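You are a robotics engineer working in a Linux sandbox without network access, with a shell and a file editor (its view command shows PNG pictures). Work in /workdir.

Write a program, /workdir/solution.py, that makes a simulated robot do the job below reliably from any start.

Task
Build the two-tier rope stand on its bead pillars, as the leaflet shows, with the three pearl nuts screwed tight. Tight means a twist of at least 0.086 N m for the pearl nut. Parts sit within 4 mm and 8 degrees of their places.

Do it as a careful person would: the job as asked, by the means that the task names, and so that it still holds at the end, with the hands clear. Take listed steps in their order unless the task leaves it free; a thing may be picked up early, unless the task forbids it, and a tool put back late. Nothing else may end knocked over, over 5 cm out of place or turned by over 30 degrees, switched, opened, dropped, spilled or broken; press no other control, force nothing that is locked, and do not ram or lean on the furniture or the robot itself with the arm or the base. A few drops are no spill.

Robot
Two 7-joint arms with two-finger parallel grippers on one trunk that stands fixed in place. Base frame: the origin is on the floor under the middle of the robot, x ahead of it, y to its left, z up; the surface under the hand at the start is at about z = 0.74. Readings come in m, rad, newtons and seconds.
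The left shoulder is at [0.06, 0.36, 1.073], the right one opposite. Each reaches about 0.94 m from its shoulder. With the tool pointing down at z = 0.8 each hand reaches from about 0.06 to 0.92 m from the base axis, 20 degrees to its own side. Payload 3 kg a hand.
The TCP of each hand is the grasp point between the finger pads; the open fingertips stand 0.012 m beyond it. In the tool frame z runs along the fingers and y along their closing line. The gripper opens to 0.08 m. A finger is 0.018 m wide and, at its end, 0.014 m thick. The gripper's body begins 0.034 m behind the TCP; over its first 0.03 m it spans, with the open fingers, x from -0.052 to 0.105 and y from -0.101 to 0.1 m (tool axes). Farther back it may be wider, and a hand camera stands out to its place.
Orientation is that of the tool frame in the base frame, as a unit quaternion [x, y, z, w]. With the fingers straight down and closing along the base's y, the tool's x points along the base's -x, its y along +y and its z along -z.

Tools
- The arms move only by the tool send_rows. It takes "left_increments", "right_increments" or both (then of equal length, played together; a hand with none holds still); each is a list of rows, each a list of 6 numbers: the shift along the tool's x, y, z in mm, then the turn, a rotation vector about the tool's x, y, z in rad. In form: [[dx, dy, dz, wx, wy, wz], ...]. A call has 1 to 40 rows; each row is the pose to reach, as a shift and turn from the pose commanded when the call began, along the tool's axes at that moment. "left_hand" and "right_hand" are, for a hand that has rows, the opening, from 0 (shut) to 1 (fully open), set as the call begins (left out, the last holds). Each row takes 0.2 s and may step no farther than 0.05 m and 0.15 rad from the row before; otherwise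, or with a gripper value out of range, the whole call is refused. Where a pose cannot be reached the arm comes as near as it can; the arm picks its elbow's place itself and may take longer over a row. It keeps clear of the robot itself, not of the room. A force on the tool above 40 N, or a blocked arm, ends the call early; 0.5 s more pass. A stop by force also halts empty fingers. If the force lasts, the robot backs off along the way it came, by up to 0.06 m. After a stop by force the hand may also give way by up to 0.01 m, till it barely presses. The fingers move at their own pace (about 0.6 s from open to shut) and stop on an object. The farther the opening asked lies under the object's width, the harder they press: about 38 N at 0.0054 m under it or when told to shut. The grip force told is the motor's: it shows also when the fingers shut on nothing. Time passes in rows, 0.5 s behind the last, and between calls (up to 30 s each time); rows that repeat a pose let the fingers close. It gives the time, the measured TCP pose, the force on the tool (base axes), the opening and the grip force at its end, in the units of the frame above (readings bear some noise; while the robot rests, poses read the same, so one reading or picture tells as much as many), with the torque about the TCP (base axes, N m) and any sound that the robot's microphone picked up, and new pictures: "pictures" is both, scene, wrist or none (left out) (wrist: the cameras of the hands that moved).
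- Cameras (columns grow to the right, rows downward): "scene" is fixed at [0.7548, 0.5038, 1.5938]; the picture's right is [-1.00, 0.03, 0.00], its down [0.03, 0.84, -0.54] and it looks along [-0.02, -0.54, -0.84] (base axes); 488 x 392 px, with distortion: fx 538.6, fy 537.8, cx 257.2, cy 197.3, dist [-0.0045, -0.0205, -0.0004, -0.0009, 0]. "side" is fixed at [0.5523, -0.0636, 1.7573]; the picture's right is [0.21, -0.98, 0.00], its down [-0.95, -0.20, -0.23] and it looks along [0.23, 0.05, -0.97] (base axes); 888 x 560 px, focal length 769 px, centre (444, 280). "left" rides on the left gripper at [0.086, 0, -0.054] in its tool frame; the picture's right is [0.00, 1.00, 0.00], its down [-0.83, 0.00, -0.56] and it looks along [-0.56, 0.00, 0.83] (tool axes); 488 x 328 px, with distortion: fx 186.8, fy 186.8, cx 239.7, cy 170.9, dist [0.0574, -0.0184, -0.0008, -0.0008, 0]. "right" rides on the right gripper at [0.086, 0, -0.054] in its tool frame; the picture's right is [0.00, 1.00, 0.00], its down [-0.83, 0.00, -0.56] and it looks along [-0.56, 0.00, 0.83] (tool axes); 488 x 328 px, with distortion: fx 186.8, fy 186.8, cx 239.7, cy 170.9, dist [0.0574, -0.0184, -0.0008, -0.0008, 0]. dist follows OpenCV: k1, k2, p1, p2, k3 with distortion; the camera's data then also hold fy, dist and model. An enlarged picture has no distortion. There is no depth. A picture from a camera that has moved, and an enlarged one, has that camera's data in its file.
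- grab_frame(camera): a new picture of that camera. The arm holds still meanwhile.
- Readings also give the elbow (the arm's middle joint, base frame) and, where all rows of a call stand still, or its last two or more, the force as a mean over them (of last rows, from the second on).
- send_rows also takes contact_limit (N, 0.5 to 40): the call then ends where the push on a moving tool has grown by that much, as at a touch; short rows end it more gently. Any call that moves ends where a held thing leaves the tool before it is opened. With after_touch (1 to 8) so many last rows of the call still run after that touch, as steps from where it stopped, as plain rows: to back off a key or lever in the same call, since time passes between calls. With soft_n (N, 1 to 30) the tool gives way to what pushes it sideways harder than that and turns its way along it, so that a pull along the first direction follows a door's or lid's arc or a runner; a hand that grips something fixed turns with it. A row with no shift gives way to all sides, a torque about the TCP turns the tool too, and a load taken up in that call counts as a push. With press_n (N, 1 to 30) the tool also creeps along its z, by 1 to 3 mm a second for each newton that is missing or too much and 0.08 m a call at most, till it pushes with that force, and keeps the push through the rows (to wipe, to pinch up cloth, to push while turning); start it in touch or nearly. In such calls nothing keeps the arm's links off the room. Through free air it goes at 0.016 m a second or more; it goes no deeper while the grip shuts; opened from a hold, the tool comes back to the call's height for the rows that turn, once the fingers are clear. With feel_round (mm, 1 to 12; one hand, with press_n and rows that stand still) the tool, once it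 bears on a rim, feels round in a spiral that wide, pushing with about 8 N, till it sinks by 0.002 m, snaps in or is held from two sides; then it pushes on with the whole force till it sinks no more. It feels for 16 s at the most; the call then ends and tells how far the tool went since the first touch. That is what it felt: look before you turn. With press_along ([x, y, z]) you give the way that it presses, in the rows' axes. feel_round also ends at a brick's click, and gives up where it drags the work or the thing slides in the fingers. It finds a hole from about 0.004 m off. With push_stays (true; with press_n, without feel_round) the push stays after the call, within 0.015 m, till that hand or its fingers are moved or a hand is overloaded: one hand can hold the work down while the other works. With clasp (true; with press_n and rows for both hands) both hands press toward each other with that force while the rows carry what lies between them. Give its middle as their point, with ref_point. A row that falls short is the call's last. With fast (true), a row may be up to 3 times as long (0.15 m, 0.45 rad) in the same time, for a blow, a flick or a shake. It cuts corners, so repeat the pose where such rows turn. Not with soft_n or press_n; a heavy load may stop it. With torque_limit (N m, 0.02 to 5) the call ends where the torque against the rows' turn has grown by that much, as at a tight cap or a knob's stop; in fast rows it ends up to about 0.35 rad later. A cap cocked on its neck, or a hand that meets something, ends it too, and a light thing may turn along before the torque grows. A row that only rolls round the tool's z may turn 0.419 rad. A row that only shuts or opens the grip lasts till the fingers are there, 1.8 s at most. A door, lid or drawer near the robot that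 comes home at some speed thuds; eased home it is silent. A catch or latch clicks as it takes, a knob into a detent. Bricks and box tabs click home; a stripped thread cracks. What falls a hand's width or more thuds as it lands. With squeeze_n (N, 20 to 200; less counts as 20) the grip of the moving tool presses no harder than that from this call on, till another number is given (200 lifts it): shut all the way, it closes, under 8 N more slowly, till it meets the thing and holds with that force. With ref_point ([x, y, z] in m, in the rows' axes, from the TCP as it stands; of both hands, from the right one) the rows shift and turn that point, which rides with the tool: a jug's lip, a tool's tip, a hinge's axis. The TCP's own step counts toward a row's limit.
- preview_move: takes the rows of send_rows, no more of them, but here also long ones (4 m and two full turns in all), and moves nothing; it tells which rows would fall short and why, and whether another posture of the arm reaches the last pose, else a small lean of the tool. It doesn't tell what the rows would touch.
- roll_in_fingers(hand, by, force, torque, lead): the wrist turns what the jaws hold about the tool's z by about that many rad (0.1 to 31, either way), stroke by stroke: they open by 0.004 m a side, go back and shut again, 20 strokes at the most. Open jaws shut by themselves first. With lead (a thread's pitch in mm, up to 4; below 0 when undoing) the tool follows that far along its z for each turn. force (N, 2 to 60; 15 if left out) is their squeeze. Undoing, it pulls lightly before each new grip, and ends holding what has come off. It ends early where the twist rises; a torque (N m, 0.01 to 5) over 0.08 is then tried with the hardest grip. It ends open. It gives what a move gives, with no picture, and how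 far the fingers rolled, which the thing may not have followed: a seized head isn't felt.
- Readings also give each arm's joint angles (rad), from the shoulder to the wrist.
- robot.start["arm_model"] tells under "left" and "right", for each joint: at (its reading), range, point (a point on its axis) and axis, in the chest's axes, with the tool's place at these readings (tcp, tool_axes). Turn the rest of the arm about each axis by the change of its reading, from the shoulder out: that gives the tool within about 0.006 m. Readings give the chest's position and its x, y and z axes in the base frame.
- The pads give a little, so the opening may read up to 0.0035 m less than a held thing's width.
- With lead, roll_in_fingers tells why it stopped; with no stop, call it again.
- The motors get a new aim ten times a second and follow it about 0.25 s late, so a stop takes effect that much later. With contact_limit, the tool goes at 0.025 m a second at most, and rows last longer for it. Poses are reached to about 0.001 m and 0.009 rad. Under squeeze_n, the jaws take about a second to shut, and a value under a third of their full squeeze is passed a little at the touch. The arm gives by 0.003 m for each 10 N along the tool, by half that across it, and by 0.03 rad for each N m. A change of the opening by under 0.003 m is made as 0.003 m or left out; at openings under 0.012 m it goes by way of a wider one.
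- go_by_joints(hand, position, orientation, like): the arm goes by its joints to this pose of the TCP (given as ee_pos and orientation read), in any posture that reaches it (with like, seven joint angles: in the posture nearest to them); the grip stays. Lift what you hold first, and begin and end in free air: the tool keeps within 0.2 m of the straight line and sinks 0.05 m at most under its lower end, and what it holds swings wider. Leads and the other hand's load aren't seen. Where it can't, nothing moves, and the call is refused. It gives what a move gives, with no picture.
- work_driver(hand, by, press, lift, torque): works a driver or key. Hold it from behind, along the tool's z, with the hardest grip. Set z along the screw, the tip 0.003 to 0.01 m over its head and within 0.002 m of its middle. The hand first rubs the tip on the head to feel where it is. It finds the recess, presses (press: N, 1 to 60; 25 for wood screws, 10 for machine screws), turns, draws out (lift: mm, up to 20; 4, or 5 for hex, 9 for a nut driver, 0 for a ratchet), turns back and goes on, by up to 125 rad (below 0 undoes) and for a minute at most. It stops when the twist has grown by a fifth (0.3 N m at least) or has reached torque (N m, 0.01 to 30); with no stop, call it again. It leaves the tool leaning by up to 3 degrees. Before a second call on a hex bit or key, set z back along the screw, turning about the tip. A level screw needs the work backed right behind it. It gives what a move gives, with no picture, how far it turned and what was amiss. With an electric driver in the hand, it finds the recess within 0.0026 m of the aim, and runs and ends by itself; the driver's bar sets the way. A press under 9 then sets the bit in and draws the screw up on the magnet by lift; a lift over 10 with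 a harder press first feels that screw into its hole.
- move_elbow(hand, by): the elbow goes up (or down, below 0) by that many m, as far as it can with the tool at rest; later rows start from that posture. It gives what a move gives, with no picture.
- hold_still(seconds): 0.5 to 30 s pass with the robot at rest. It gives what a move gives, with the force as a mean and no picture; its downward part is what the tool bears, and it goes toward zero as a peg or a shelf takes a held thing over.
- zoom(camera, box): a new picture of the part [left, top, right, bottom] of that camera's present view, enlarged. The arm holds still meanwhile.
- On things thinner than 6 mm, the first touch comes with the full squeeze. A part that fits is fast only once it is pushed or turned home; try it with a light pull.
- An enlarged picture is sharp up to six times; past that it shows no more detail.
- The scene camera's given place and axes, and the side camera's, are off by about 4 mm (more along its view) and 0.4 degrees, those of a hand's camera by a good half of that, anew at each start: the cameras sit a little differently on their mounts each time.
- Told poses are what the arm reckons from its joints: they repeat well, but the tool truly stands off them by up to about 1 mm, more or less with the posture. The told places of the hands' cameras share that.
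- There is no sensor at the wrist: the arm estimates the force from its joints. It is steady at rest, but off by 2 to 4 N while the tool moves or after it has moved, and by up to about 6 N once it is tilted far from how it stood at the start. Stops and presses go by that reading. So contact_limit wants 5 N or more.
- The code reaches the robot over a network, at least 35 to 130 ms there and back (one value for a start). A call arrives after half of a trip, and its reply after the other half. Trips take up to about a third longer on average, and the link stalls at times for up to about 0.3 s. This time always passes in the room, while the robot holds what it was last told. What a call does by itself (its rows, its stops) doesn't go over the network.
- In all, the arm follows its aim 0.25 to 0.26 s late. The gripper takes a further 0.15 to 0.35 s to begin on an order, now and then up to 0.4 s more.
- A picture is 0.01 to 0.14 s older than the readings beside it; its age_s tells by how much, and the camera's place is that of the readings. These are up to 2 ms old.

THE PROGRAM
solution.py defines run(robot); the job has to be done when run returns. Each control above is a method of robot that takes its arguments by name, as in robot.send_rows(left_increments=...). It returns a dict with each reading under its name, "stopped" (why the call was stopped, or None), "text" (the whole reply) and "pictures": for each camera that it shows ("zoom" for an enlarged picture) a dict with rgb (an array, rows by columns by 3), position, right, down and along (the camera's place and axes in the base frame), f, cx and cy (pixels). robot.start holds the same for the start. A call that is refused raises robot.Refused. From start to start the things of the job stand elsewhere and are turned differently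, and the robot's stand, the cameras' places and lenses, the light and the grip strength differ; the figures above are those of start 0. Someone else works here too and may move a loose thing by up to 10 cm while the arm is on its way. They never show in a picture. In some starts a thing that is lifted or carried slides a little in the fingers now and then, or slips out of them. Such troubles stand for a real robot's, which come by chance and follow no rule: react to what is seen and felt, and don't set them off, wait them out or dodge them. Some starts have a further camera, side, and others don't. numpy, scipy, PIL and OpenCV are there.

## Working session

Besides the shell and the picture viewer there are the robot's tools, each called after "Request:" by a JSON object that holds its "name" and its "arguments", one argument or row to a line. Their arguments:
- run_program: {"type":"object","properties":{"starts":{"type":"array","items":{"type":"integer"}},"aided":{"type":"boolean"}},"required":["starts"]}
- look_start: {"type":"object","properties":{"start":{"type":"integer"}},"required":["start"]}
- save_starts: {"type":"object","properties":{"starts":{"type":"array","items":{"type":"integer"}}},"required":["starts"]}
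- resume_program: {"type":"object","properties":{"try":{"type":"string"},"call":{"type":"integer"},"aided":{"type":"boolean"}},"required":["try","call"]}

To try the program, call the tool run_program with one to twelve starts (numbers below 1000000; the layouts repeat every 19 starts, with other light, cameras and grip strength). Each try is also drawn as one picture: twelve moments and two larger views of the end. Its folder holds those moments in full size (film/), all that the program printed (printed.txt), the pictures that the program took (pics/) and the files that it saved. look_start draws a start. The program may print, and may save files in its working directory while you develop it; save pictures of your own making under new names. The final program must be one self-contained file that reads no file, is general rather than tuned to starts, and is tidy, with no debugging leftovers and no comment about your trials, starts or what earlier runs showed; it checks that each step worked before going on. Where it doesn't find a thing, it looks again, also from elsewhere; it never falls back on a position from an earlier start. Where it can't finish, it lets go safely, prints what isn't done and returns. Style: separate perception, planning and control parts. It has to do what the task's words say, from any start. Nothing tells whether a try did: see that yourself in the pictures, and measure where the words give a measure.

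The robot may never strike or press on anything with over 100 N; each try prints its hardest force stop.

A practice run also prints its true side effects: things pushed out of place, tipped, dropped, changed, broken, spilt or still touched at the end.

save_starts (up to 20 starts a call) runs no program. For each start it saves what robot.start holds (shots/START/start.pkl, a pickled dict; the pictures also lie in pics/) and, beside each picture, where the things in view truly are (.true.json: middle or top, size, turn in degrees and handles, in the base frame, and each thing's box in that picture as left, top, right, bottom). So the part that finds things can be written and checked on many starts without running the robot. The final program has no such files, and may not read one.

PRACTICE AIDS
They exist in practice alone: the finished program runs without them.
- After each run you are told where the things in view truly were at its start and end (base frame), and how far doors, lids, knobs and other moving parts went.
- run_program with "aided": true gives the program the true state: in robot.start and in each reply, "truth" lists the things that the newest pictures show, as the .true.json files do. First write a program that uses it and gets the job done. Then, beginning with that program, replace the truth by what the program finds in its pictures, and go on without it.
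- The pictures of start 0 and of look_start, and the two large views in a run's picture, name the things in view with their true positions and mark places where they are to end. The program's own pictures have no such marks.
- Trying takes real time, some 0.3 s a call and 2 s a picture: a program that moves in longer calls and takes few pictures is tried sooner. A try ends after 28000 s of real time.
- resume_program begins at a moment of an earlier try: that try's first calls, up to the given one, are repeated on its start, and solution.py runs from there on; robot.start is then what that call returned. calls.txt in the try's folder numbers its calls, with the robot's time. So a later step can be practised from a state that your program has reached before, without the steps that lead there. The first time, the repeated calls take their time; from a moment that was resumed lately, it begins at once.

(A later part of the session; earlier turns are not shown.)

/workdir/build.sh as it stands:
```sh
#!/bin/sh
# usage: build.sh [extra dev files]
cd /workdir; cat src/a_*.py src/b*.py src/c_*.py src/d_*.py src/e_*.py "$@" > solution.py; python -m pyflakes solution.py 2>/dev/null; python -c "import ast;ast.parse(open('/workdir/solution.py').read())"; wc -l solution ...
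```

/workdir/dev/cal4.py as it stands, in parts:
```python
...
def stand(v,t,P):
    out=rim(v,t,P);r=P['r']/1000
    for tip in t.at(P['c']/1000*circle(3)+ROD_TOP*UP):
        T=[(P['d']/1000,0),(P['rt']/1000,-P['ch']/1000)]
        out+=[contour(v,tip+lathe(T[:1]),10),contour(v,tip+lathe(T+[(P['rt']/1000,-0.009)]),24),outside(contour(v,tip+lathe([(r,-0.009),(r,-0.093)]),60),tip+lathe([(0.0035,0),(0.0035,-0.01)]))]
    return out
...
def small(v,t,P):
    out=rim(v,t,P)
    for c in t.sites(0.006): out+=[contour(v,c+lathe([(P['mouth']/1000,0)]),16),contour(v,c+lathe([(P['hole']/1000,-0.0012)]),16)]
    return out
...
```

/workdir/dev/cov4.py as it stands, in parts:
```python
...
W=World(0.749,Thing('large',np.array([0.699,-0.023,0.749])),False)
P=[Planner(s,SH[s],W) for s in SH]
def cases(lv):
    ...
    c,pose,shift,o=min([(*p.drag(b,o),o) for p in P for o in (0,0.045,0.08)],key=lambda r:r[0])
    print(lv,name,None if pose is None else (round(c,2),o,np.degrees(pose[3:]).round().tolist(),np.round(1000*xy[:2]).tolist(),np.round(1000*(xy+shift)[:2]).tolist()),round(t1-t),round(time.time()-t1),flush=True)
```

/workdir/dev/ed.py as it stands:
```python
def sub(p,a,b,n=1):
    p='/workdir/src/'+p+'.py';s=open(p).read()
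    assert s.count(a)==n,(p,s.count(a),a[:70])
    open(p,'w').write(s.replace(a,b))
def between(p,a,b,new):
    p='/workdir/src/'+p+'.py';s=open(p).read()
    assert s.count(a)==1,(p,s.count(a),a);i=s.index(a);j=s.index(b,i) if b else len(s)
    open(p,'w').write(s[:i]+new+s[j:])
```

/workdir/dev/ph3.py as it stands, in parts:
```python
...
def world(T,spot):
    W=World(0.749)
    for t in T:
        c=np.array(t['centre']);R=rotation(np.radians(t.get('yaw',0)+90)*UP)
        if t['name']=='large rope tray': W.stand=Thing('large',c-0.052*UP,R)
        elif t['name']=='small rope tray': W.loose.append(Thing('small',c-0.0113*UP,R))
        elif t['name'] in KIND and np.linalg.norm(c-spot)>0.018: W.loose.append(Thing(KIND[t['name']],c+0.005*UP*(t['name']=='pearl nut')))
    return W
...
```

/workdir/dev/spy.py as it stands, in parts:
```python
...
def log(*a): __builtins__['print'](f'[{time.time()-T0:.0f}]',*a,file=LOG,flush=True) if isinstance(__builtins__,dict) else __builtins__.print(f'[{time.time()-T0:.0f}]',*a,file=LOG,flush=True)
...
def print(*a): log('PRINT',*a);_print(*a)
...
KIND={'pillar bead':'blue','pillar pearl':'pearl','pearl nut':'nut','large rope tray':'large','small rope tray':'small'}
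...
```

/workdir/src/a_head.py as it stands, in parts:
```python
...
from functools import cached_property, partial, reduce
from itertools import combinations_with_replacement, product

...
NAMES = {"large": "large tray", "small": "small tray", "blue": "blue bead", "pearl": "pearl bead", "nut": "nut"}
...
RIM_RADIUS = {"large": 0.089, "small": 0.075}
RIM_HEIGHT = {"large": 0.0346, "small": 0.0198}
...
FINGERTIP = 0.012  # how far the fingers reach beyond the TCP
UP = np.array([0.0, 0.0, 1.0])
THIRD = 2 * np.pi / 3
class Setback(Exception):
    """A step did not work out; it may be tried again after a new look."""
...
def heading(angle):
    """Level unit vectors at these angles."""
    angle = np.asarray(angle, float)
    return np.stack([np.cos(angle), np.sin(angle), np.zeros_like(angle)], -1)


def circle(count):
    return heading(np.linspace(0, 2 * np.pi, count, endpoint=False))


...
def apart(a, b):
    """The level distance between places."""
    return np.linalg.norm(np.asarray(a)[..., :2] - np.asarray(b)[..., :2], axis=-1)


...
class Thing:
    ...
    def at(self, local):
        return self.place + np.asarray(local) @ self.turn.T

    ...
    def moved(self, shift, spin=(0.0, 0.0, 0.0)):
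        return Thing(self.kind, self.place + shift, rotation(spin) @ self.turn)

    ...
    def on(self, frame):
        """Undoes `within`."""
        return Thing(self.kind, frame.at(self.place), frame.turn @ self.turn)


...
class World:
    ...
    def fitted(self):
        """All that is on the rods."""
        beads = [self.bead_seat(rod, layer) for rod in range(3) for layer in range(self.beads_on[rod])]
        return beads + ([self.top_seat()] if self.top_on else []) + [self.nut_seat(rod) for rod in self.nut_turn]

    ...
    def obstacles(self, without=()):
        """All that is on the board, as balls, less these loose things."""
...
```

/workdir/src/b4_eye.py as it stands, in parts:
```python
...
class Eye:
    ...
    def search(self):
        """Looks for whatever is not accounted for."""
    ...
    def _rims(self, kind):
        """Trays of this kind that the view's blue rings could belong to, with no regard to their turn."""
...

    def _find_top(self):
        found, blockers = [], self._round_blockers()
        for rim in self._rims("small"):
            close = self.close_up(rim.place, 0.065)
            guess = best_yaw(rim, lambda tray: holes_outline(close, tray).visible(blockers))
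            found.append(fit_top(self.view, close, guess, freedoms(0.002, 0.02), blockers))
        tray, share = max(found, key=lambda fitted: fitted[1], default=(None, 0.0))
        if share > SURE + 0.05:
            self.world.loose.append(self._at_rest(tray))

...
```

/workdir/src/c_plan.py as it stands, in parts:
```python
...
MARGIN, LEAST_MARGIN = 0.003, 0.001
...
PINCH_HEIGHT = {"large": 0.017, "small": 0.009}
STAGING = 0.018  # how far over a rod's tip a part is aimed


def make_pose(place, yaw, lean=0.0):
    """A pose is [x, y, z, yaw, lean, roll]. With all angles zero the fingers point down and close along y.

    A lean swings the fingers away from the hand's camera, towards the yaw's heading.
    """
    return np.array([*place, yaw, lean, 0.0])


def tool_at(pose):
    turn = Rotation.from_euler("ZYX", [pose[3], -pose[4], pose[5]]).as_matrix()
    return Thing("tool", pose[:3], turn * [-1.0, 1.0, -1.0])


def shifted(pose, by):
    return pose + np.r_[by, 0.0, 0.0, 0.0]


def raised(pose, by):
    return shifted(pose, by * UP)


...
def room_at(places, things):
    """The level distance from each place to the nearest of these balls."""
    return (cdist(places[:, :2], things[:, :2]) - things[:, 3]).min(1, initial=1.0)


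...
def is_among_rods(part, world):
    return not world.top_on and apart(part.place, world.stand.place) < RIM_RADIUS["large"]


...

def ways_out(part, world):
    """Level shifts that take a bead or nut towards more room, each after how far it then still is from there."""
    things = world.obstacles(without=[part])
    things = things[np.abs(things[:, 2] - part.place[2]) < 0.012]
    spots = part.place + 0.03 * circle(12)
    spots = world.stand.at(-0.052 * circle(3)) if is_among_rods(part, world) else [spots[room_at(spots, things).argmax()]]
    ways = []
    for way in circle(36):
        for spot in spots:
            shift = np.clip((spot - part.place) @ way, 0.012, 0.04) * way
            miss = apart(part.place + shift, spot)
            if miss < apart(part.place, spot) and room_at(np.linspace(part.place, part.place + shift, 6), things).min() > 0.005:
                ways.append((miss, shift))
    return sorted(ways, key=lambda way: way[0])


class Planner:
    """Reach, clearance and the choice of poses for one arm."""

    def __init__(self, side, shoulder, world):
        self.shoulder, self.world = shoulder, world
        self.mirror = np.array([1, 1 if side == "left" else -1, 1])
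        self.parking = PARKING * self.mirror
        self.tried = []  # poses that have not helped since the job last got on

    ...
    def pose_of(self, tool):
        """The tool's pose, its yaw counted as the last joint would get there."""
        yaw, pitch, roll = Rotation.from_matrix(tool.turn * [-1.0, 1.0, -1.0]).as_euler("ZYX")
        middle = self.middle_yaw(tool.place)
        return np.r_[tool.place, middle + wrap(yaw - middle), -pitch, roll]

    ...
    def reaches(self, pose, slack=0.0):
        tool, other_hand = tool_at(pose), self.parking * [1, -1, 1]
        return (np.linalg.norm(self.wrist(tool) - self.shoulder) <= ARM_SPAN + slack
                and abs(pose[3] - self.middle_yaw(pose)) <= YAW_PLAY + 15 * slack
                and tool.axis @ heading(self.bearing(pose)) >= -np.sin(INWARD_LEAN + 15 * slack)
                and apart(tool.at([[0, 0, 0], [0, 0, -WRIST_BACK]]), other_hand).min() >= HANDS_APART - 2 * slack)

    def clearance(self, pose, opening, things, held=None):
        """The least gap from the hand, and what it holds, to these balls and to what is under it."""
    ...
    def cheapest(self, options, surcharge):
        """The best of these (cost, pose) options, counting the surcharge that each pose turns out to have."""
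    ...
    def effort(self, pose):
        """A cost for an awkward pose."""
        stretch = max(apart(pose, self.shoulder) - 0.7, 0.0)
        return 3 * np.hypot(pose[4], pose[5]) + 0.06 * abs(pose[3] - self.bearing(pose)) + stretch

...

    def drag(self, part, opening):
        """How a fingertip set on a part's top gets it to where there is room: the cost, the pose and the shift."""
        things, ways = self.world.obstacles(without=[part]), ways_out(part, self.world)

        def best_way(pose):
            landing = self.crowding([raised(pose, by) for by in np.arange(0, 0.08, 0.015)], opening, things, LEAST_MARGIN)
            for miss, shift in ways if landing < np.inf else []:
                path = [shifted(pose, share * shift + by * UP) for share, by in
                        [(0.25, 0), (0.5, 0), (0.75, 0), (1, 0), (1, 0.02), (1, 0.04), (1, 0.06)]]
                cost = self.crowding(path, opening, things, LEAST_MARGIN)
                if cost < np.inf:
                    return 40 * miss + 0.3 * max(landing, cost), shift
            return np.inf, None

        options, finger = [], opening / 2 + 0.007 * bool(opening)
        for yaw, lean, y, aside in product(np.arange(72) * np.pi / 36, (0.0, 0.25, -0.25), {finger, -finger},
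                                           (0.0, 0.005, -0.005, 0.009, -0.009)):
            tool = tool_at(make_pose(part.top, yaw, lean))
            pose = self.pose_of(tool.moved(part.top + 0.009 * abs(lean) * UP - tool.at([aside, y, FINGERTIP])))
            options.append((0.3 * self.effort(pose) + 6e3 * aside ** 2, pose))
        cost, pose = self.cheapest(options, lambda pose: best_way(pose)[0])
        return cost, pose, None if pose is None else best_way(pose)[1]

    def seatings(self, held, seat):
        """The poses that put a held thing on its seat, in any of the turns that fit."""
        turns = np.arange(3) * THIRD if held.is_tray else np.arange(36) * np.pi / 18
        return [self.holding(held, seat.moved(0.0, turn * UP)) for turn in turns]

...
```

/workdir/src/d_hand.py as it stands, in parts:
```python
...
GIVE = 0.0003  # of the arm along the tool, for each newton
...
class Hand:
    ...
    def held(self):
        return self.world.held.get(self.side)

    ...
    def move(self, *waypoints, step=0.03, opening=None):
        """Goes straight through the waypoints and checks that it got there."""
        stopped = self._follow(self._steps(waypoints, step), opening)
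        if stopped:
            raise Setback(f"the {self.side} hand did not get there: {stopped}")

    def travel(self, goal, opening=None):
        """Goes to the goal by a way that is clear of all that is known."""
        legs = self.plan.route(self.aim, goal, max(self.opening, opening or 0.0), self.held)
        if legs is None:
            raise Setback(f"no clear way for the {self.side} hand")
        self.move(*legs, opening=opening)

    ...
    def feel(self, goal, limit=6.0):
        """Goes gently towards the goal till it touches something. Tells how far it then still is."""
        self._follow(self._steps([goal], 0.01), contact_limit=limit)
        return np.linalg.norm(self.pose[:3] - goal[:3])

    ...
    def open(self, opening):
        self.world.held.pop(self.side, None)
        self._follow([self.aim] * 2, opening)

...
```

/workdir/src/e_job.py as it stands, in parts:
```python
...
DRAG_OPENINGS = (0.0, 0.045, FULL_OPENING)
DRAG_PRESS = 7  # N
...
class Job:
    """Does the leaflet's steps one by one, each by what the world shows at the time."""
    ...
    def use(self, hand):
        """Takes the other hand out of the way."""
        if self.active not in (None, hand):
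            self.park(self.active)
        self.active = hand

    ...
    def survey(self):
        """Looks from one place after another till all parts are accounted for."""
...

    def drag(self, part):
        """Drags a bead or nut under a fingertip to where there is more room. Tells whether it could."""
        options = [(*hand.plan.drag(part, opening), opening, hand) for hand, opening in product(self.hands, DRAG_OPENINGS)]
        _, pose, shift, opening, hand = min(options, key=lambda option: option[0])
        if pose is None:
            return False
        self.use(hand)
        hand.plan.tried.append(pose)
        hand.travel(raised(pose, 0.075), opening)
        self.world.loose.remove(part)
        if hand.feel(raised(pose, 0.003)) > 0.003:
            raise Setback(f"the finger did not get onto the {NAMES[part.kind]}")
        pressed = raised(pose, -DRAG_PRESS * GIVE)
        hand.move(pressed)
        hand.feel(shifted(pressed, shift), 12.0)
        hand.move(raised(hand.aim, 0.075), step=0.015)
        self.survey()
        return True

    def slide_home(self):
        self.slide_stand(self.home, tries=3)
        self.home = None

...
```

View /workdir/runs/030_start2006/film.png

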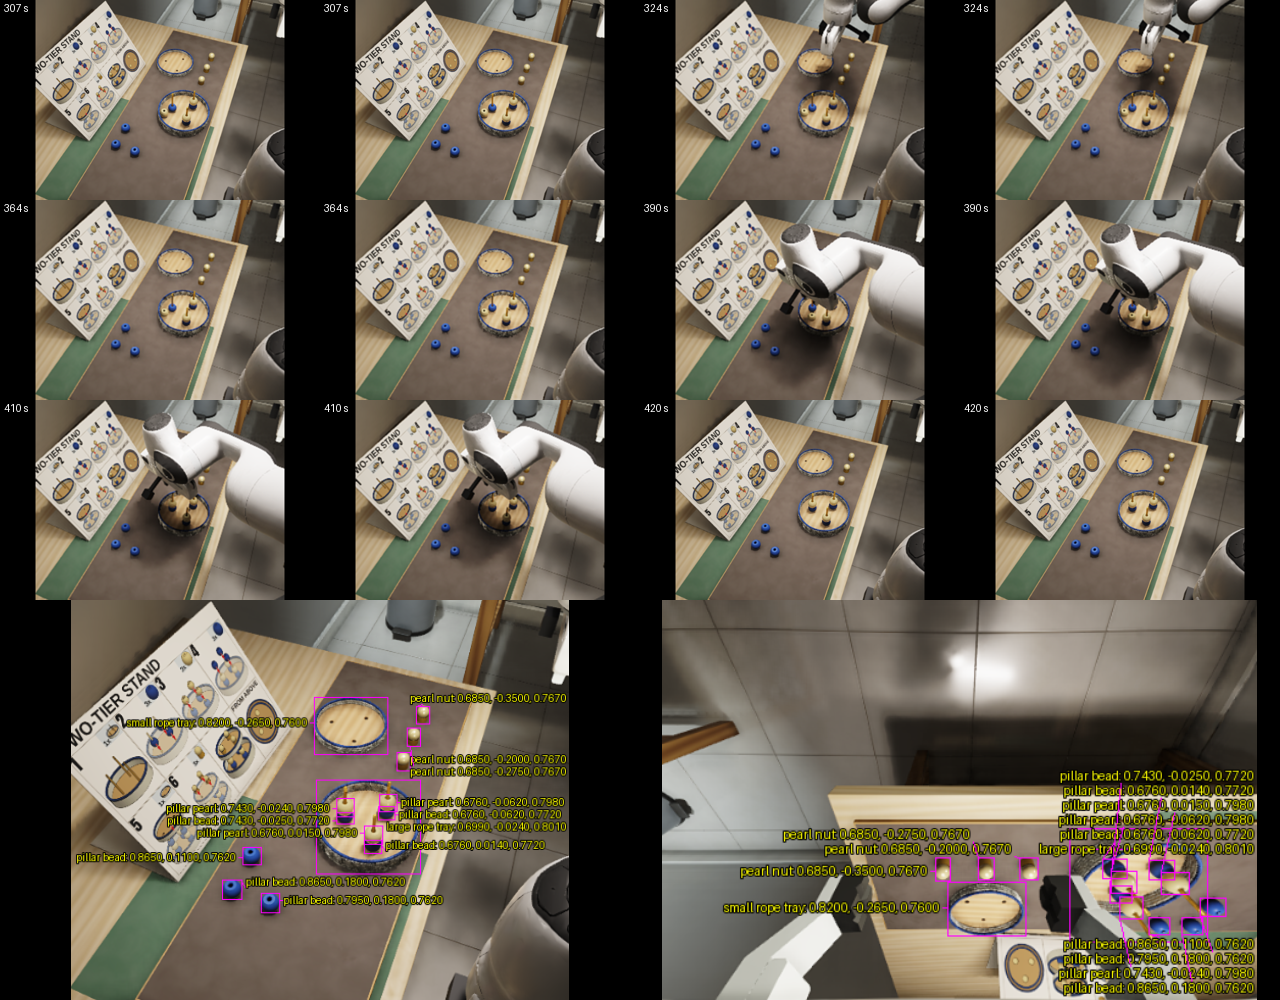

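```bash
cd /workdir && echo "phantom small-tray fits (share):"; grep -h "fit_top small" runs/02[0-7]_*/log.txt | python3 -c "
import sys,re
import numpy as np
ph=[];tr=[]
for l in sys.stdin:
    m=re.search(r'share ([\d.]+) ERR \[([^\]]*)\]',l)
    if not m: continue
    e=np.array(m[2].split(),float)
    (ph if np.linalg.norm(e)>60 else tr).append(float(m[1]))
print(len(ph),np.sort(ph)[::-1][:25]);print(len(tr),np.sort(tr)[:25])
"; echo; grep -h "contact_limit" runs/02[4-7]_*/log.txt | grep -v "} $" | sed 's/q \[[^]]*\]//' | cut -c1-260 | head -12; sed -n '/^def blue_rings/,/^def /p;/^def trays_behind/,/^def /p' src/b3_find.py; grep -n "def off_ray" -A6 src/b1_view.py
```

```text
phantom small-tray fits (share):
122 [0.49 0.45 0.36 0.35 0.35 0.35 0.34 0.34 0.33 0.33 0.31 0.31 0.31 0.31
 0.31 0.31 0.3  0.3  0.3  0.3  0.3  0.29 0.29 0.29 0.29]
249 [0.42 0.43 0.44 0.46 0.49 0.49 0.5  0.5  0.51 0.52 0.53 0.53 0.53 0.53
 0.53 0.54 0.54 0.54 0.54 0.54 0.54 0.54 0.54 0.55 0.55]

[642]    267 314.9 r [0.6735, 0.0113, 0.8771] w 0.0243 23.6 f [-2.3, -1.0, 0.7] tz 0.04  {'contact_limit': 6.0} stopped in row 2 (right hand): the force on the tool changed by as much as was asked; the commanded pose now lies on the row's line, as far along as
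[1282]    370 464.1 r [0.7326, -0.0254, 0.88] w 0.0239 22.5 f [0.3, -1.5, 0.4] tz 0.16  {'contact_limit': 6.0} stopped in row 2 (right hand): the force on the tool changed by as much as was asked; the commanded pose now lies on the row's line, as far along as 
[208]    91 95.6 l [0.6731, 0.0101, 0.8202] w 0.018 0.2 f [-1.8, 3.2, -0.1] tz -0.04  {'contact_limit': 6.0} stopped in row 6 (left hand): the held thing left the tool; the commanded pose is now the measured one
[502]    214 243.4 l [0.6718, 0.0085, 0.861] w 0.0291 20.2 f [-0.5, 1.3, -0.5] tz -0.1  {'contact_limit': 6.0} stopped in row 3 (left hand): the force on the tool changed by as much as was asked; the commanded pose now lies on the row's line, as far along as t
[509]    215 244.6 l [0.6718, 0.0085, 0.8605] w 0.0291 19.8 f [-0.8, 0.9, 0.2] tz -0.03  {'contact_limit': 12.0} stopped in row 2 (left hand): the force on the tool changed by as much as was asked; the commanded pose now lies on the row's line, as far along as
[670]    274 320.8 r [0.6738, 0.0099, 0.876] w 0.0245 21.2 f [0.4, 0.8, 1.0] tz -0.01  {'contact_limit': 6.0} stopped in row 2 (right hand): the force on the tool changed by as much as was asked; the commanded pose now lies on the row's line, as far along as t
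[1272]    375 465.0 r [0.7333, -0.0272, 0.8763] w 0.0241 20.8 f [0.5, -0.6, 1.2] tz -0.07  {'contact_limit': 6.0} stopped in row 2 (right hand): the force on the tool changed by as much as was asked; the commanded pose now lies on the row's line, as far along 
[1606]    476 607.7 r [0.6637, -0.0646, 0.8765] w 0.0241 20.7 f [-0.3, 0.9, -0.9] tz -0.11  {'contact_limit': 6.0} stopped in row 2 (right hand): the force on the tool changed by as much as was asked; the commanded pose now lies on the row's line, as far along
[162]    83 81.8 l [0.7405, -0.0325, 0.8683] w 0.0293 23.1 f [0.4, -1.6, 1.0] tz 0.09  {'contact_limit': 6.0} stopped in row 2 (left hand): the force on the tool changed by as much as was asked; the commanded pose now lies on the row's line, as far along as th
[578]    264 286.6 r [0.6727, 0.0099, 0.8763] w 0.0243 23.0 f [0.1, -0.3, 1.5] tz -0.01  {'contact_limit': 6.0} stopped in row 2 (right hand): the force on the tool changed by as much as was asked; the commanded pose now lies on the row's line, as far along as
[1517]    467 557.5 r [0.6661, -0.0671, 0.8762] w 0.0239 22.8 f [-1.6, -0.5, -0.2] tz 0.03  {'contact_limit': 6.0} stopped in row 2 (right hand): the force on the tool changed by as much as was asked; the commanded pose now lies on the row's line, as far along
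[486]    213 248.7 l [0.6735, 0.0105, 0.8297] w 0.029 22.5 f [-1.2, -2.0, 2.7] tz 0.11  {'contact_limit': 6.0} stopped in row 5 (left hand): the force on the tool changed by as much as was asked; the commanded pose now lies on the row's line, as far along as t
def blue_rings(view, count=3):
    """The clearest ellipses of thin blue in a view, each as the matrix of its cone of rays."""
    random = np.random.default_rng(0)
    blue = (view.blueness > BLUE).astype(np.uint8) & view.free
    depth = cv2.distanceTransform(blue, cv2.DIST_L2, 5)
    ridge = np.argwhere((depth > 0) & (depth > cv2.dilate(depth, np.ones((5, 5))) - 0.5))[:, ::-1].astype(np.float32)
    for _ in range(count):
        if len(ridge) < 60:
            return
        best, best_merit = None, 0.3
        for _ in range(4000):
            near = ridge[np.linalg.norm(ridge - random.choice(ridge), axis=1) < random.uniform(80, 400)]
            middle, axes, angle = cv2.fitEllipse(near[random.integers(len(near), size=5)])
            if not (np.isfinite([*middle, *axes, angle]).all() and 30 < min(axes) <= max(axes) < 600):
                continue
            shape = rotation(np.radians(angle) * UP)[:2, :2] * axes / 2
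            on, within, beyond = view.look_up(blue, middle + np.multiply.outer([1, 0.8, 1.2], RING @ shape.T)).mean(1)
            if on - within - beyond > best_merit:
                best, best_merit = (np.array(middle), shape), on - within - beyond
        if best is None:
            return
        to_circle = np.linalg.solve(best[1], np.c_[np.diag(view.focal), view.centre - best[0]])
        yield to_circle.T @ to_circle - np.outer(UP, UP)
        ridge = ridge[np.abs(np.linalg.norm(np.linalg.solve(best[1], (ridge - best[0]).T), axis=0) - 1) > 0.12]


def trays_behind(view, cone, kind):
def trays_behind(view, cone, kind):
    """The two poses of a tray whose rim would give this cone of rays."""
    (low, mid, high), axes = np.linalg.eigh(cone)
    for sign in (1, -1):
        normal = unit(axes @ [np.sqrt(mid - low), 0, sign * np.sqrt(high - mid)])
        middle = np.linalg.solve(cone, normal)
        middle *= RIM_RADIUS[kind] * mid / np.sqrt(-low * high) / (normal @ middle)
        if middle[2] > 0:
            normal = -normal
        axis = view.camera.turn @ normal
        turn = Rotation.align_vectors([axis], [UP])[0].as_matrix()
        yield Thing(kind, view.camera.at(middle * np.sign(middle[2])) - RIM_HEIGHT[kind] * axis, turn)


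def fit_rim(view, guess, freedom, blockers=()):
54:    def off_ray(self, place, points):
55-        """How far these points lie from the line of sight through a place."""
56-        return np.linalg.norm(np.cross(points - place, unit(place - self.camera.place)), axis=-1)
57-
58-    def look_up(self, image, pixels):
59-        """The nearest pixels' values; the border stands for all beyond it."""
60-        index = np.clip(np.rint(pixels).astype(int), 0, self.size - 1)
```

```bash
cd /workdir && grep -H "fit_top small" runs/02[0-7]_*/log.txt | python3 -c "
import sys,re
import numpy as np
for l in sys.stdin:
    m=re.search(r'share ([\d.]+) ERR \[([^\]]*)\]',l)
    if not m: continue
    e=np.array(m[2].split(),float)
    if np.linalg.norm(e)>60 and float(m[1])>0.35: print(l.strip())
"; grep -h "contact_limit" runs/027_*/log.txt | grep "force on the tool changed" | head -1 | sed 's/.*stopped in/stopped in/'; grep -h -m1 -A0 "commanded pose now lies" runs/027_*/calls.txt | head -2
```

```text
runs/026_start135/log.txt:[519]     ~ 338 fit_top small [ 0.6932 -0.0749  0.7975] tilt 1 share 0.45 ERR [-134.8  198.9   48.8] tilt 1/0 dyaw -25.6
runs/027_start143/log.txt:[516]     ~ 300 fit_top small [ 0.6781 -0.0418  0.793 ] tilt 4 share 0.36 ERR [-64.2  71.5   1.2] tilt 4/35 dyaw 5.8
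runs/027_start143/log.txt:[590]     ~ 337 fit_top small [ 0.6928 -0.0706  0.7956] tilt 0 share 0.49 ERR [-127.1  195.4   46.9] tilt 0/0 dyaw -26.3
stopped in row 5 (left hand): the force on the tool changed by as much as was asked; the commanded pose now lies on the row's line, as far along as the tool got
```

```bash
cd /workdir && for d in runs/02[5-7]_*; do if grep -q "Not done" $d/printed.txt; then echo "== $d: $(tail -1 $d/printed.txt)"; grep "DROP" $d/log.txt | tail -1 | cut -c1-200; sort $d/printed.txt | uniq -c | sort -rn | head -2; grep "recognise" $d/log.txt | grep -v "None None" | tail -1 | cut -c1-170; fi; done
```

```text
== runs/025_start127: Not done: 2 bead(s) not threaded, 1 small tray not put on, 3 nut(s) not screwed tight.
[459] DROP 7 blue [2, 2, 3] [([28.0, 65.0, 23.0], 0), ([273.0, 61.0, 6.0], 109)]
     13 Setback: the blue bead cannot be taken hold of.
      2 Setback: the blue bead slipped out of the fingers.
[1470]     ~ 725 recognise [ 0.7326 -0.0437  0.7748] blue [ 0.7304 -0.045   0.7814] tilt 89 ERR [ -9.6 -16.    9.4] tilt 89/0
== runs/025_start130: Not done: 1 bead(s) not threaded, 1 small tray not put on, 3 nut(s) not screwed tight.
[537] DROP 7 blue [2, 2, 3] [([132.0, 113.0, 13.0], 0)]
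     14 Setback: the blue bead cannot be taken hold of.
      3 Setback: the blue bead slipped out of the fingers.
[546]     ~ 276 recognise [0.8169 0.0726 0.7644] blue [0.8198 0.0722 0.7626] tilt 0 ERR [-0.2 -0.8  0.6] tilt 0/0
== runs/025_start131: Not done: 2 bead(s) not threaded, 1 small tray not put on, 3 nut(s) not screwed tight.
[348] DROP 5 pearl [1, 2, 2] [([86.0, 98.0, 13.0], 0)]
     10 Setback: no blue bead is to be seen.
      2 Setback: the blue bead slipped out of the fingers.
[744]     ~ 360 recognise [0.7864 0.1423 0.7635] pearl [0.7854 0.1415 0.7618] tilt 0 ERR [116.4 132.5 -36.2] tilt 0/0
== runs/025_start132: Not done: 4 bead(s) not threaded, 1 small tray not put on, 3 nut(s) not screwed tight.
[537] DROP 4 pearl [1, 1, 2] [([-7.0, 1.0, 26.0], 55)]
     14 Setback: the pearl bead cannot be taken hold of.
      3 Setback: the blue bead slipped out of the fingers.
[573]     ~ 346 recognise [ 0.6909 -0.0316  0.7746] pearl [ 0.6846 -0.0253  0.7723] tilt 82 ERR [-0.4  0.7 -2.7] tilt 82/55
== runs/026_start133: Not done: 4 bead(s) not threaded, 1 small tray not put on, 3 nut(s) not screwed tight.
[261] DROP 4 pearl [1, 1, 2] [([-694.0, 268.0, -734.0], 109)]
     14 Setback: no pearl bead is to be seen.
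      1 Setback: the pearl bead slipped out of the fingers.
[1233]     ~ 884 recognise [0.8489 0.1093 0.7639] blue [0.8639 0.1095 0.7622] tilt 0 ERR [-1.1 -0.5  0.2] tilt 0/0
== runs/026_start137: Not done: 1 bead(s) not threaded, 1 small tray not put on, 3 nut(s) not screwed tight.
[430] DROP 7 blue [2, 2, 3] [([80.0, 89.0, 13.0], 0)]
     14 Setback: the right hand did not get there: it fell short.
      2 Setback: the blue bead slipped out of the fingers.
[515]     ~ 302 recognise [0.7199 0.1812 0.7645] blue [0.7214 0.1802 0.7611] tilt 0 ERR [-0.6  0.2 -0.9] tilt 0/0
== runs/026_start139: Not done: 1 bead(s) not threaded, 1 small tray not put on, 3 nut(s) not screwed tight.
[549] DROP 4 pearl [1, 1, 2] [([115.0, 173.0, 14.0], 0)]
     14 Setback: the blue bead cannot be taken hold of.
      2 Setback: the pearl bead slipped out of the fingers.
[633]     ~ 291 recognise [0.7436 0.2425 0.7623] pearl [0.7438 0.243  0.7608] tilt 0 ERR [-0.2 -0.  -1.2] tilt 0/180
== runs/026_start142: Not done: 2 bead(s) not threaded, 1 small tray not put on, 3 nut(s) not screwed tight.
[282] DROP 2 blue [0, 1, 1] [([-501.0, 46.0, -688.0], 128), ([-270.0, 75.0, -734.0], 90)]
     14 Setback: no blue bead is to be seen.
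      2 Setback: the blue bead slipped out of the fingers.
[1598]     ~ 972 recognise [ 0.732 -0.048  0.775] blue [ 0.7312 -0.0468  0.7805] tilt 88 ERR [ -6.8 -16.8   8.5] tilt 88/0
== runs/027_start137: Not done: 2 nut(s) not screwed tight.
[805] DROP 11 nut [3, 3, 3] [([233.0, -93.0, 4.0], 87), ([388.0, -370.0, 4.0], 87)]
      5 Setback: the nut cannot be taken hold of.
      2 Setback: the nut slipped out of the fingers.
[870]     ~ 436 recognise [ 0.917  -0.104   0.7645] nut [ 0.9281 -0.1169  0.7508] tilt 87 ERR [ 1.3 -1.7 -2.5] tilt 87/87
== runs/027_start150: Not done: 1 nut(s) not screwed tight.
[748] DROP 11 nut [3, 3, 3] [([12.0, -87.0, 56.0], 0)]
      6 Setback: no nut is to be seen.
      2 Setback: the pearl bead slipped out of the fingers.
[1292]     ~ 714 recognise [ 0.6806 -0.1083  0.7748] nut [ 0.7028 -0.1197  0.8095] tilt 0 ERR [-0.2  0.3 -0.5] tilt 0/0
```

```bash
cd /workdir && cat > tmp/p2.py <<'E'
import sys;sys.path.insert(0,'dev')
from ed import *
between('c_plan','def ways_out(part, world):','class Planner:','''def ways_out(part, world):
    """Level shifts that take a bead or nut towards more room, each as its cost and the shift, the best first."""
    things = world.obstacles(without=[part])
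    things = things[np.abs(things[:, 2] - part.place[2]) < 0.012]
    if is_among_rods(part, world):
        spots = world.stand.at(-0.052 * circle(3))
    else:
        spots = part.place + 0.04 * circle(12)
        merit = np.minimum(room_at(spots, things), 0.035) - 0.3 * apart(spots, np.mean(world.first_places, axis=0))
        spots = spots[merit.argmax()]
    ways = []
    for length, way in product((0.014, 0.026, 0.04), circle(36)):
        end = part.place + length * way
        miss, room = apart(end, spots).min(), room_at(np.linspace(part.place, end, 6), things).min()
        if miss < apart(part.place, spots).min() - 0.003 and room > 0.005:
            ways.append((40 * miss + 40 * max(0.014 - room, 0.0), length * way))
    return sorted(ways, key=lambda way: way[0])


''')
between('c_plan','    def drag(self, part, opening):','    def seatings(self','''    def drag(self, part, opening):
        """How a fingertip set on a part's top gets it to where there is room: the cost, the pose and the shift."""
        things, ways = self.world.obstacles(without=[part]), ways_out(part, self.world)

        def crowding(pose, shifts):
            return 0.3 * self.crowding([shifted(pose, shift) for shift in shifts], opening, things, LEAST_MARGIN)

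        def best_way(pose):
            column = np.outer(np.linspace(0, DRAG_HOVER, 6), UP)
            if crowding(pose, column) < np.inf:
                for cost, shift in ways:
                    cost += crowding(pose, np.r_[np.linspace(0 * shift, shift, 5), shift + column[1:]])
                    if cost < np.inf:
                        return cost, shift
            return np.inf, None

        options, finger = [], opening / 2 + 0.007 if opening else 0.0
        for yaw, lean, y in product(np.arange(72) * np.pi / 36, (0.0, 0.25, -0.25, -0.7), {finger, -finger}):
            tool = tool_at(make_pose(part.top, yaw, lean))
            pose = self.pose_of(tool.moved(part.top - tool.at([0.008 * np.sign(lean), y, FINGERTIP])))
            options += [(0.3 * self.effort(pose) + 6e3 * aside ** 2, shifted(pose, aside * heading(yaw)))
                        for aside in (0.0, 0.005, -0.005, 0.009, -0.009)]
        cost, pose = self.cheapest(options, lambda pose: best_way(pose)[0])
        return cost, pose, None if pose is None else best_way(pose)[1]

''')
sub('c_plan','''STAGING = 0.018  # how far over a rod's tip a part is aimed
''','''STAGING = 0.018  # how far over a rod's tip a part is aimed
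DRAG_HOVER = 0.075  # from how far over a part a fingertip comes down on it
''')
between('e_job','    def drag(self, part):','    def slide_home(self):','''    def drag(self, part):
        """Drags a bead or nut under a fingertip to where there is more room. Tells whether it could."""
        options = [(*hand.plan.drag(part, opening), opening, hand) for hand in self.hands for opening in DRAG_OPENINGS]
        _, pose, shift, opening, hand = min(options, key=lambda option: option[0])
        if pose is None:
            return False
        self.use(hand)
        hand.plan.tried.append(pose)
        hand.travel(raised(pose, DRAG_HOVER), opening)
        self.world.loose.remove(part)
        if not 0.002 < hand.feel(raised(pose, -0.006)) < 0.01:
            raise Setback(f"the finger did not get onto the {NAMES[part.kind]}")
        hand.move(raised(hand.aim, -DRAG_PRESS * GIVE))
        hand.feel(shifted(hand.aim, shift), 12.0)
        hand.move(raised(hand.aim, DRAG_HOVER), step=0.015)
        self.survey()
        return True

''')
sub('b4_eye','''        for rim in self._rims("small"):
            close''','''        for rim in filterfalse(self._is_large_rim, self._rims("small")):
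            close''')
sub('b4_eye','''    def _find_top(self):''','''    def _is_large_rim(self, small):
        """Whether this small tray's rim is only the large one's, taken to be nearer than it is."""
        eye = self.view.camera.place
        farther = eye + (small.at(RIM_HEIGHT["small"] * UP) - eye) * RIM_RADIUS["large"] / RIM_RADIUS["small"]
        return np.linalg.norm(farther - self.world.stand.at(RIM_HEIGHT["large"] * UP)) < 0.008

    def _find_top(self):''')
sub('a_head','combinations_with_replacement, product','combinations_with_replacement, filterfalse, product')
E
python3 tmp/p2.py && sed -i "s/^P=\[Planner/W.first_places=[np.array([0.78,-0.05,0.749])]\nP=[Planner/; s/(round(c,2),o/(round(float(c),2),o/" dev/cov4.py
export OMP_NUM_THREADS=1 OPENBLAS_NUM_THREADS=1; (timeout 570 python3 dev/cov4.py [1,1,1] [0,0,0] > tmp/c1.txt 2>&1 & timeout 570 python3 dev/cov4.py [2,2,2] [3,2,2] > tmp/c2.txt 2>&1; wait); cat tmp/c1.txt tmp/c2.txt
```

```text
[1, 1, 1] w0+ (0.74, 0.045, [60.0, -14.0, 0.0], [68.0, 20.0], [33.0, 40.0]) 5 5
[1, 1, 1] w0- (0.73, 0.045, [-60.0, -14.0, 0.0], [68.0, -20.0], [33.0, -40.0]) 5 5
[1, 1, 1] w1+ (0.73, 0.08, [-190.0, 0.0, 0.0], [-51.0, 48.0], [-58.0, 9.0]) 7 22
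[1, 1, 1] w1- (0.7, 0.08, [70.0, 0.0, 0.0], [-16.0, 69.0], [21.0, 55.0]) 7 21
[1, 1, 1] w2+ (0.7, 0.08, [-70.0, 0.0, 0.0], [-16.0, -69.0], [21.0, -55.0]) 7 14
[1, 1, 1] w2- (0.73, 0.08, [190.0, 0.0, 0.0], [-51.0, -48.0], [-58.0, -9.0]) 7 22
[1, 1, 1] c0 (2.29, 0.045, [0.0, 0.0, 0.0], [0.0, 0.0], [5.0, -13.0]) 7 8
[1, 1, 1] c1 (1.6, 0.045, [0.0, 0.0, 0.0], [11.0, 0.0], [13.0, -14.0]) 7 7
[1, 1, 1] c2 (1.61, 0, [-60.0, 0.0, 0.0], [-5.0, 10.0], [5.0, 19.0]) 7 7
[1, 1, 1] c3 (1.6, 0, [60.0, 0.0, 0.0], [-6.0, -10.0], [5.0, -19.0]) 7 7
[1, 1, 1] d1 grip
[1, 1, 1] d2 grip
[0, 0, 0] w0+ (1.78, 0.045, [-60.0, -40.0, 0.0], [70.0, 0.0], [45.0, -31.0]) 5 4
[0, 0, 0] w0- (1.78, 0.045, [-60.0, -40.0, 0.0], [70.0, 0.0], [45.0, -31.0]) 5 5
[0, 0, 0] w1+ (1.62, 0.08, [90.0, -14.0, -0.0], [-35.0, 61.0], [5.0, 61.0]) 7 35
[0, 0, 0] w1- (1.62, 0.08, [90.0, -14.0, -0.0], [-35.0, 61.0], [5.0, 61.0]) 7 37
[0, 0, 0] w2+ (1.62, 0.08, [-90.0, -14.0, 0.0], [-35.0, -61.0], [5.0, -61.0]) 7 30
[0, 0, 0] w2- (1.62, 0.08, [-90.0, -14.0, 0.0], [-35.0, -61.0], [5.0, -61.0]) 7 30
[0, 0, 0] c0 (2.29, 0.045, [0.0, 0.0, 0.0], [0.0, 0.0], [5.0, -13.0]) 7 8
[0, 0, 0] c1 (1.6, 0.045, [0.0, 0.0, 0.0], [11.0, 0.0], [13.0, -14.0]) 7 7
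[0, 0, 0] c2 (1.61, 0, [-60.0, 0.0, 0.0], [-5.0, 10.0], [5.0, 19.0]) 7 8
[0, 0, 0] c3 (1.6, 0, [60.0, 0.0, 0.0], [-6.0, -10.0], [5.0, -19.0]) 7 7
[0, 0, 0] d1 grip
[0, 0, 0] d2 grip
[2, 2, 2] w0+ (0.99, 0.045, [60.0, -14.0, 0.0], [68.0, 20.0], [33.0, 40.0]) 5 5
[2, 2, 2] w0- (0.98, 0.045, [-60.0, -14.0, 0.0], [68.0, -20.0], [33.0, -40.0]) 5 5
[2, 2, 2] w1+ (0.73, 0.08, [-190.0, 0.0, 0.0], [-51.0, 48.0], [-58.0, 9.0]) 7 18
[2, 2, 2] w1- (0.7, 0.08, [70.0, 0.0, 0.0], [-16.0, 69.0], [21.0, 55.0]) 7 17
[2, 2, 2] w2+ (0.7, 0.08, [-70.0, 0.0, 0.0], [-16.0, -69.0], [21.0, -55.0]) 7 13
[2, 2, 2] w2- (0.73, 0.08, [190.0, 0.0, 0.0], [-51.0, -48.0], [-58.0, -9.0]) 7 19
[2, 2, 2] c0 (2.29, 0.045, [0.0, 0.0, 0.0], [0.0, 0.0], [5.0, -13.0]) 7 8
[2, 2, 2] c1 (1.6, 0.045, [0.0, 0.0, 0.0], [11.0, 0.0], [13.0, -14.0]) 7 7
[2, 2, 2] c2 (1.61, 0, [-60.0, 0.0, 0.0], [-5.0, 10.0], [5.0, 19.0]) 8 7
[2, 2, 2] c3 (1.6, 0, [60.0, 0.0, 0.0], [-6.0, -10.0], [5.0, -19.0]) 7 7
[2, 2, 2] d1 (0.39, 0.08, [-90.0, 0.0, 0.0], [-20.0, -0.0], [-46.0, 0.0]) 8 6
[2, 2, 2] d2 (0.38, 0.08, [30.0, 0.0, 0.0], [10.0, -17.0], [23.0, -40.0]) 7 6
[3, 2, 2] w0+ (0.99, 0.045, [60.0, -14.0, 0.0], [68.0, 20.0], [33.0, 40.0]) 5 4
[3, 2, 2] w0- (0.98, 0.045, [-60.0, -14.0, 0.0], [68.0, -20.0], [33.0, -40.0]) 5 5
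[3, 2, 2] w1+ (0.73, 0.08, [-190.0, 0.0, 0.0], [-51.0, 48.0], [-58.0, 9.0]) 8 18
[3, 2, 2] w1- (0.7, 0.08, [70.0, 0.0, 0.0], [-16.0, 69.0], [21.0, 55.0]) 7 18
[3, 2, 2] w2+ (0.7, 0.08, [-70.0, 0.0, 0.0], [-16.0, -69.0], [21.0, -55.0]) 7 14
[3, 2, 2] w2- (0.73, 0.08, [190.0, 0.0, 0.0], [-51.0, -48.0], [-58.0, -9.0]) 7 18
[3, 2, 2] c0 None 7 6
[3, 2, 2] c1 None 7 6
[3, 2, 2] c2 None 7 6
[3, 2, 2] c3 None 7 6
[3, 2, 2] d1 (1.21, 0, [180.0, -40.0, 0.0], [-20.0, -0.0], [-46.0, 0.0]) 7 7
[3, 2, 2] d2 (0.6, 0.08, [30.0, 0.0, 0.0], [10.0, -17.0], [23.0, -40.0]) 7 5
```

```bash
cd /workdir && cat > dev/inj2.py <<'E'

# ---- dev only: beads let go over the hard spots of the large tray ----
RNG=np.random.default_rng()
KEYS=set(RNG.choice(9,4,replace=False).tolist());DONE=set()
_aim=Job.aim_at_seat
def aim_at_seat(self,hand,rod):
    W=self.world;key=len(W.fitted())
    if key in KEYS and key not in DONE:
        DONE.add(key);k=hand.held.kind
        if RNG.random()<0.35 and max(W.beads_on)<3: xy=RNG.uniform(0,0.008)*heading(RNG.uniform(0,7))
        else:
            r=RNG.integers(3);xy=0.068*heading(r*THIRD+RNG.choice([-1,1])*(0.36 if W.beads_on[r] else 0.12))
        things=W.obstacles();lean=RNG.choice([0.0,0.0,-0.6]);pose=None
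        for le in (lean,0.0):
          for z in np.arange(0.06,0.13,0.006):
            for yaw in RNG.permutation(36)*np.pi/18:
                p=hand.plan.pose_of(tool_at(make_pose(W.stand.at(xy+z*UP),yaw,le)))
                p=shifted(p,np.r_[(p[:3]-hand.held.on(tool_at(p)).place)[:2],0])
                if pose is None and all(hand.plan.reaches(q) and hand.plan.clearance(q,0.04,things,hand.held)>0.002 for q in (p,raised(p,0.02),raised(p,0.05))): pose=p
        if pose is not None:
            hand.travel(raised(pose,0.05));hand.move(pose,step=0.015);hand.open(0.04)
            hand.move(raised(pose,0.06));r=SPY.grab_frame(camera=hand.side);SPY.grab_frame(camera='scene')
            known=[t.place for t in W.loose+W.fitted()]
            new=[t for t in SPY.truth if KIND.get(t['name'])==k and min(np.linalg.norm(np.array(t['centre'])-p) for p in known)>0.012]
            log('DROP',key,k,W.beads_on,np.round(1000*xy[:2]),[(np.round(1000*(np.array(t['centre'])-W.stand.place)).tolist(),t.get('tilt')) for t in new])
            raise Setback('let go on purpose')
    return _aim(self,hand,rod)
Job.aim_at_seat=aim_at_seat
_ns=Job.next_step
Job.next_step=lambda self: None if min(self.world.beads_on)==3 else _ns(self)
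E
./build.sh dev/spy.py dev/inj2.py
```

```text
1971 solution.py
```

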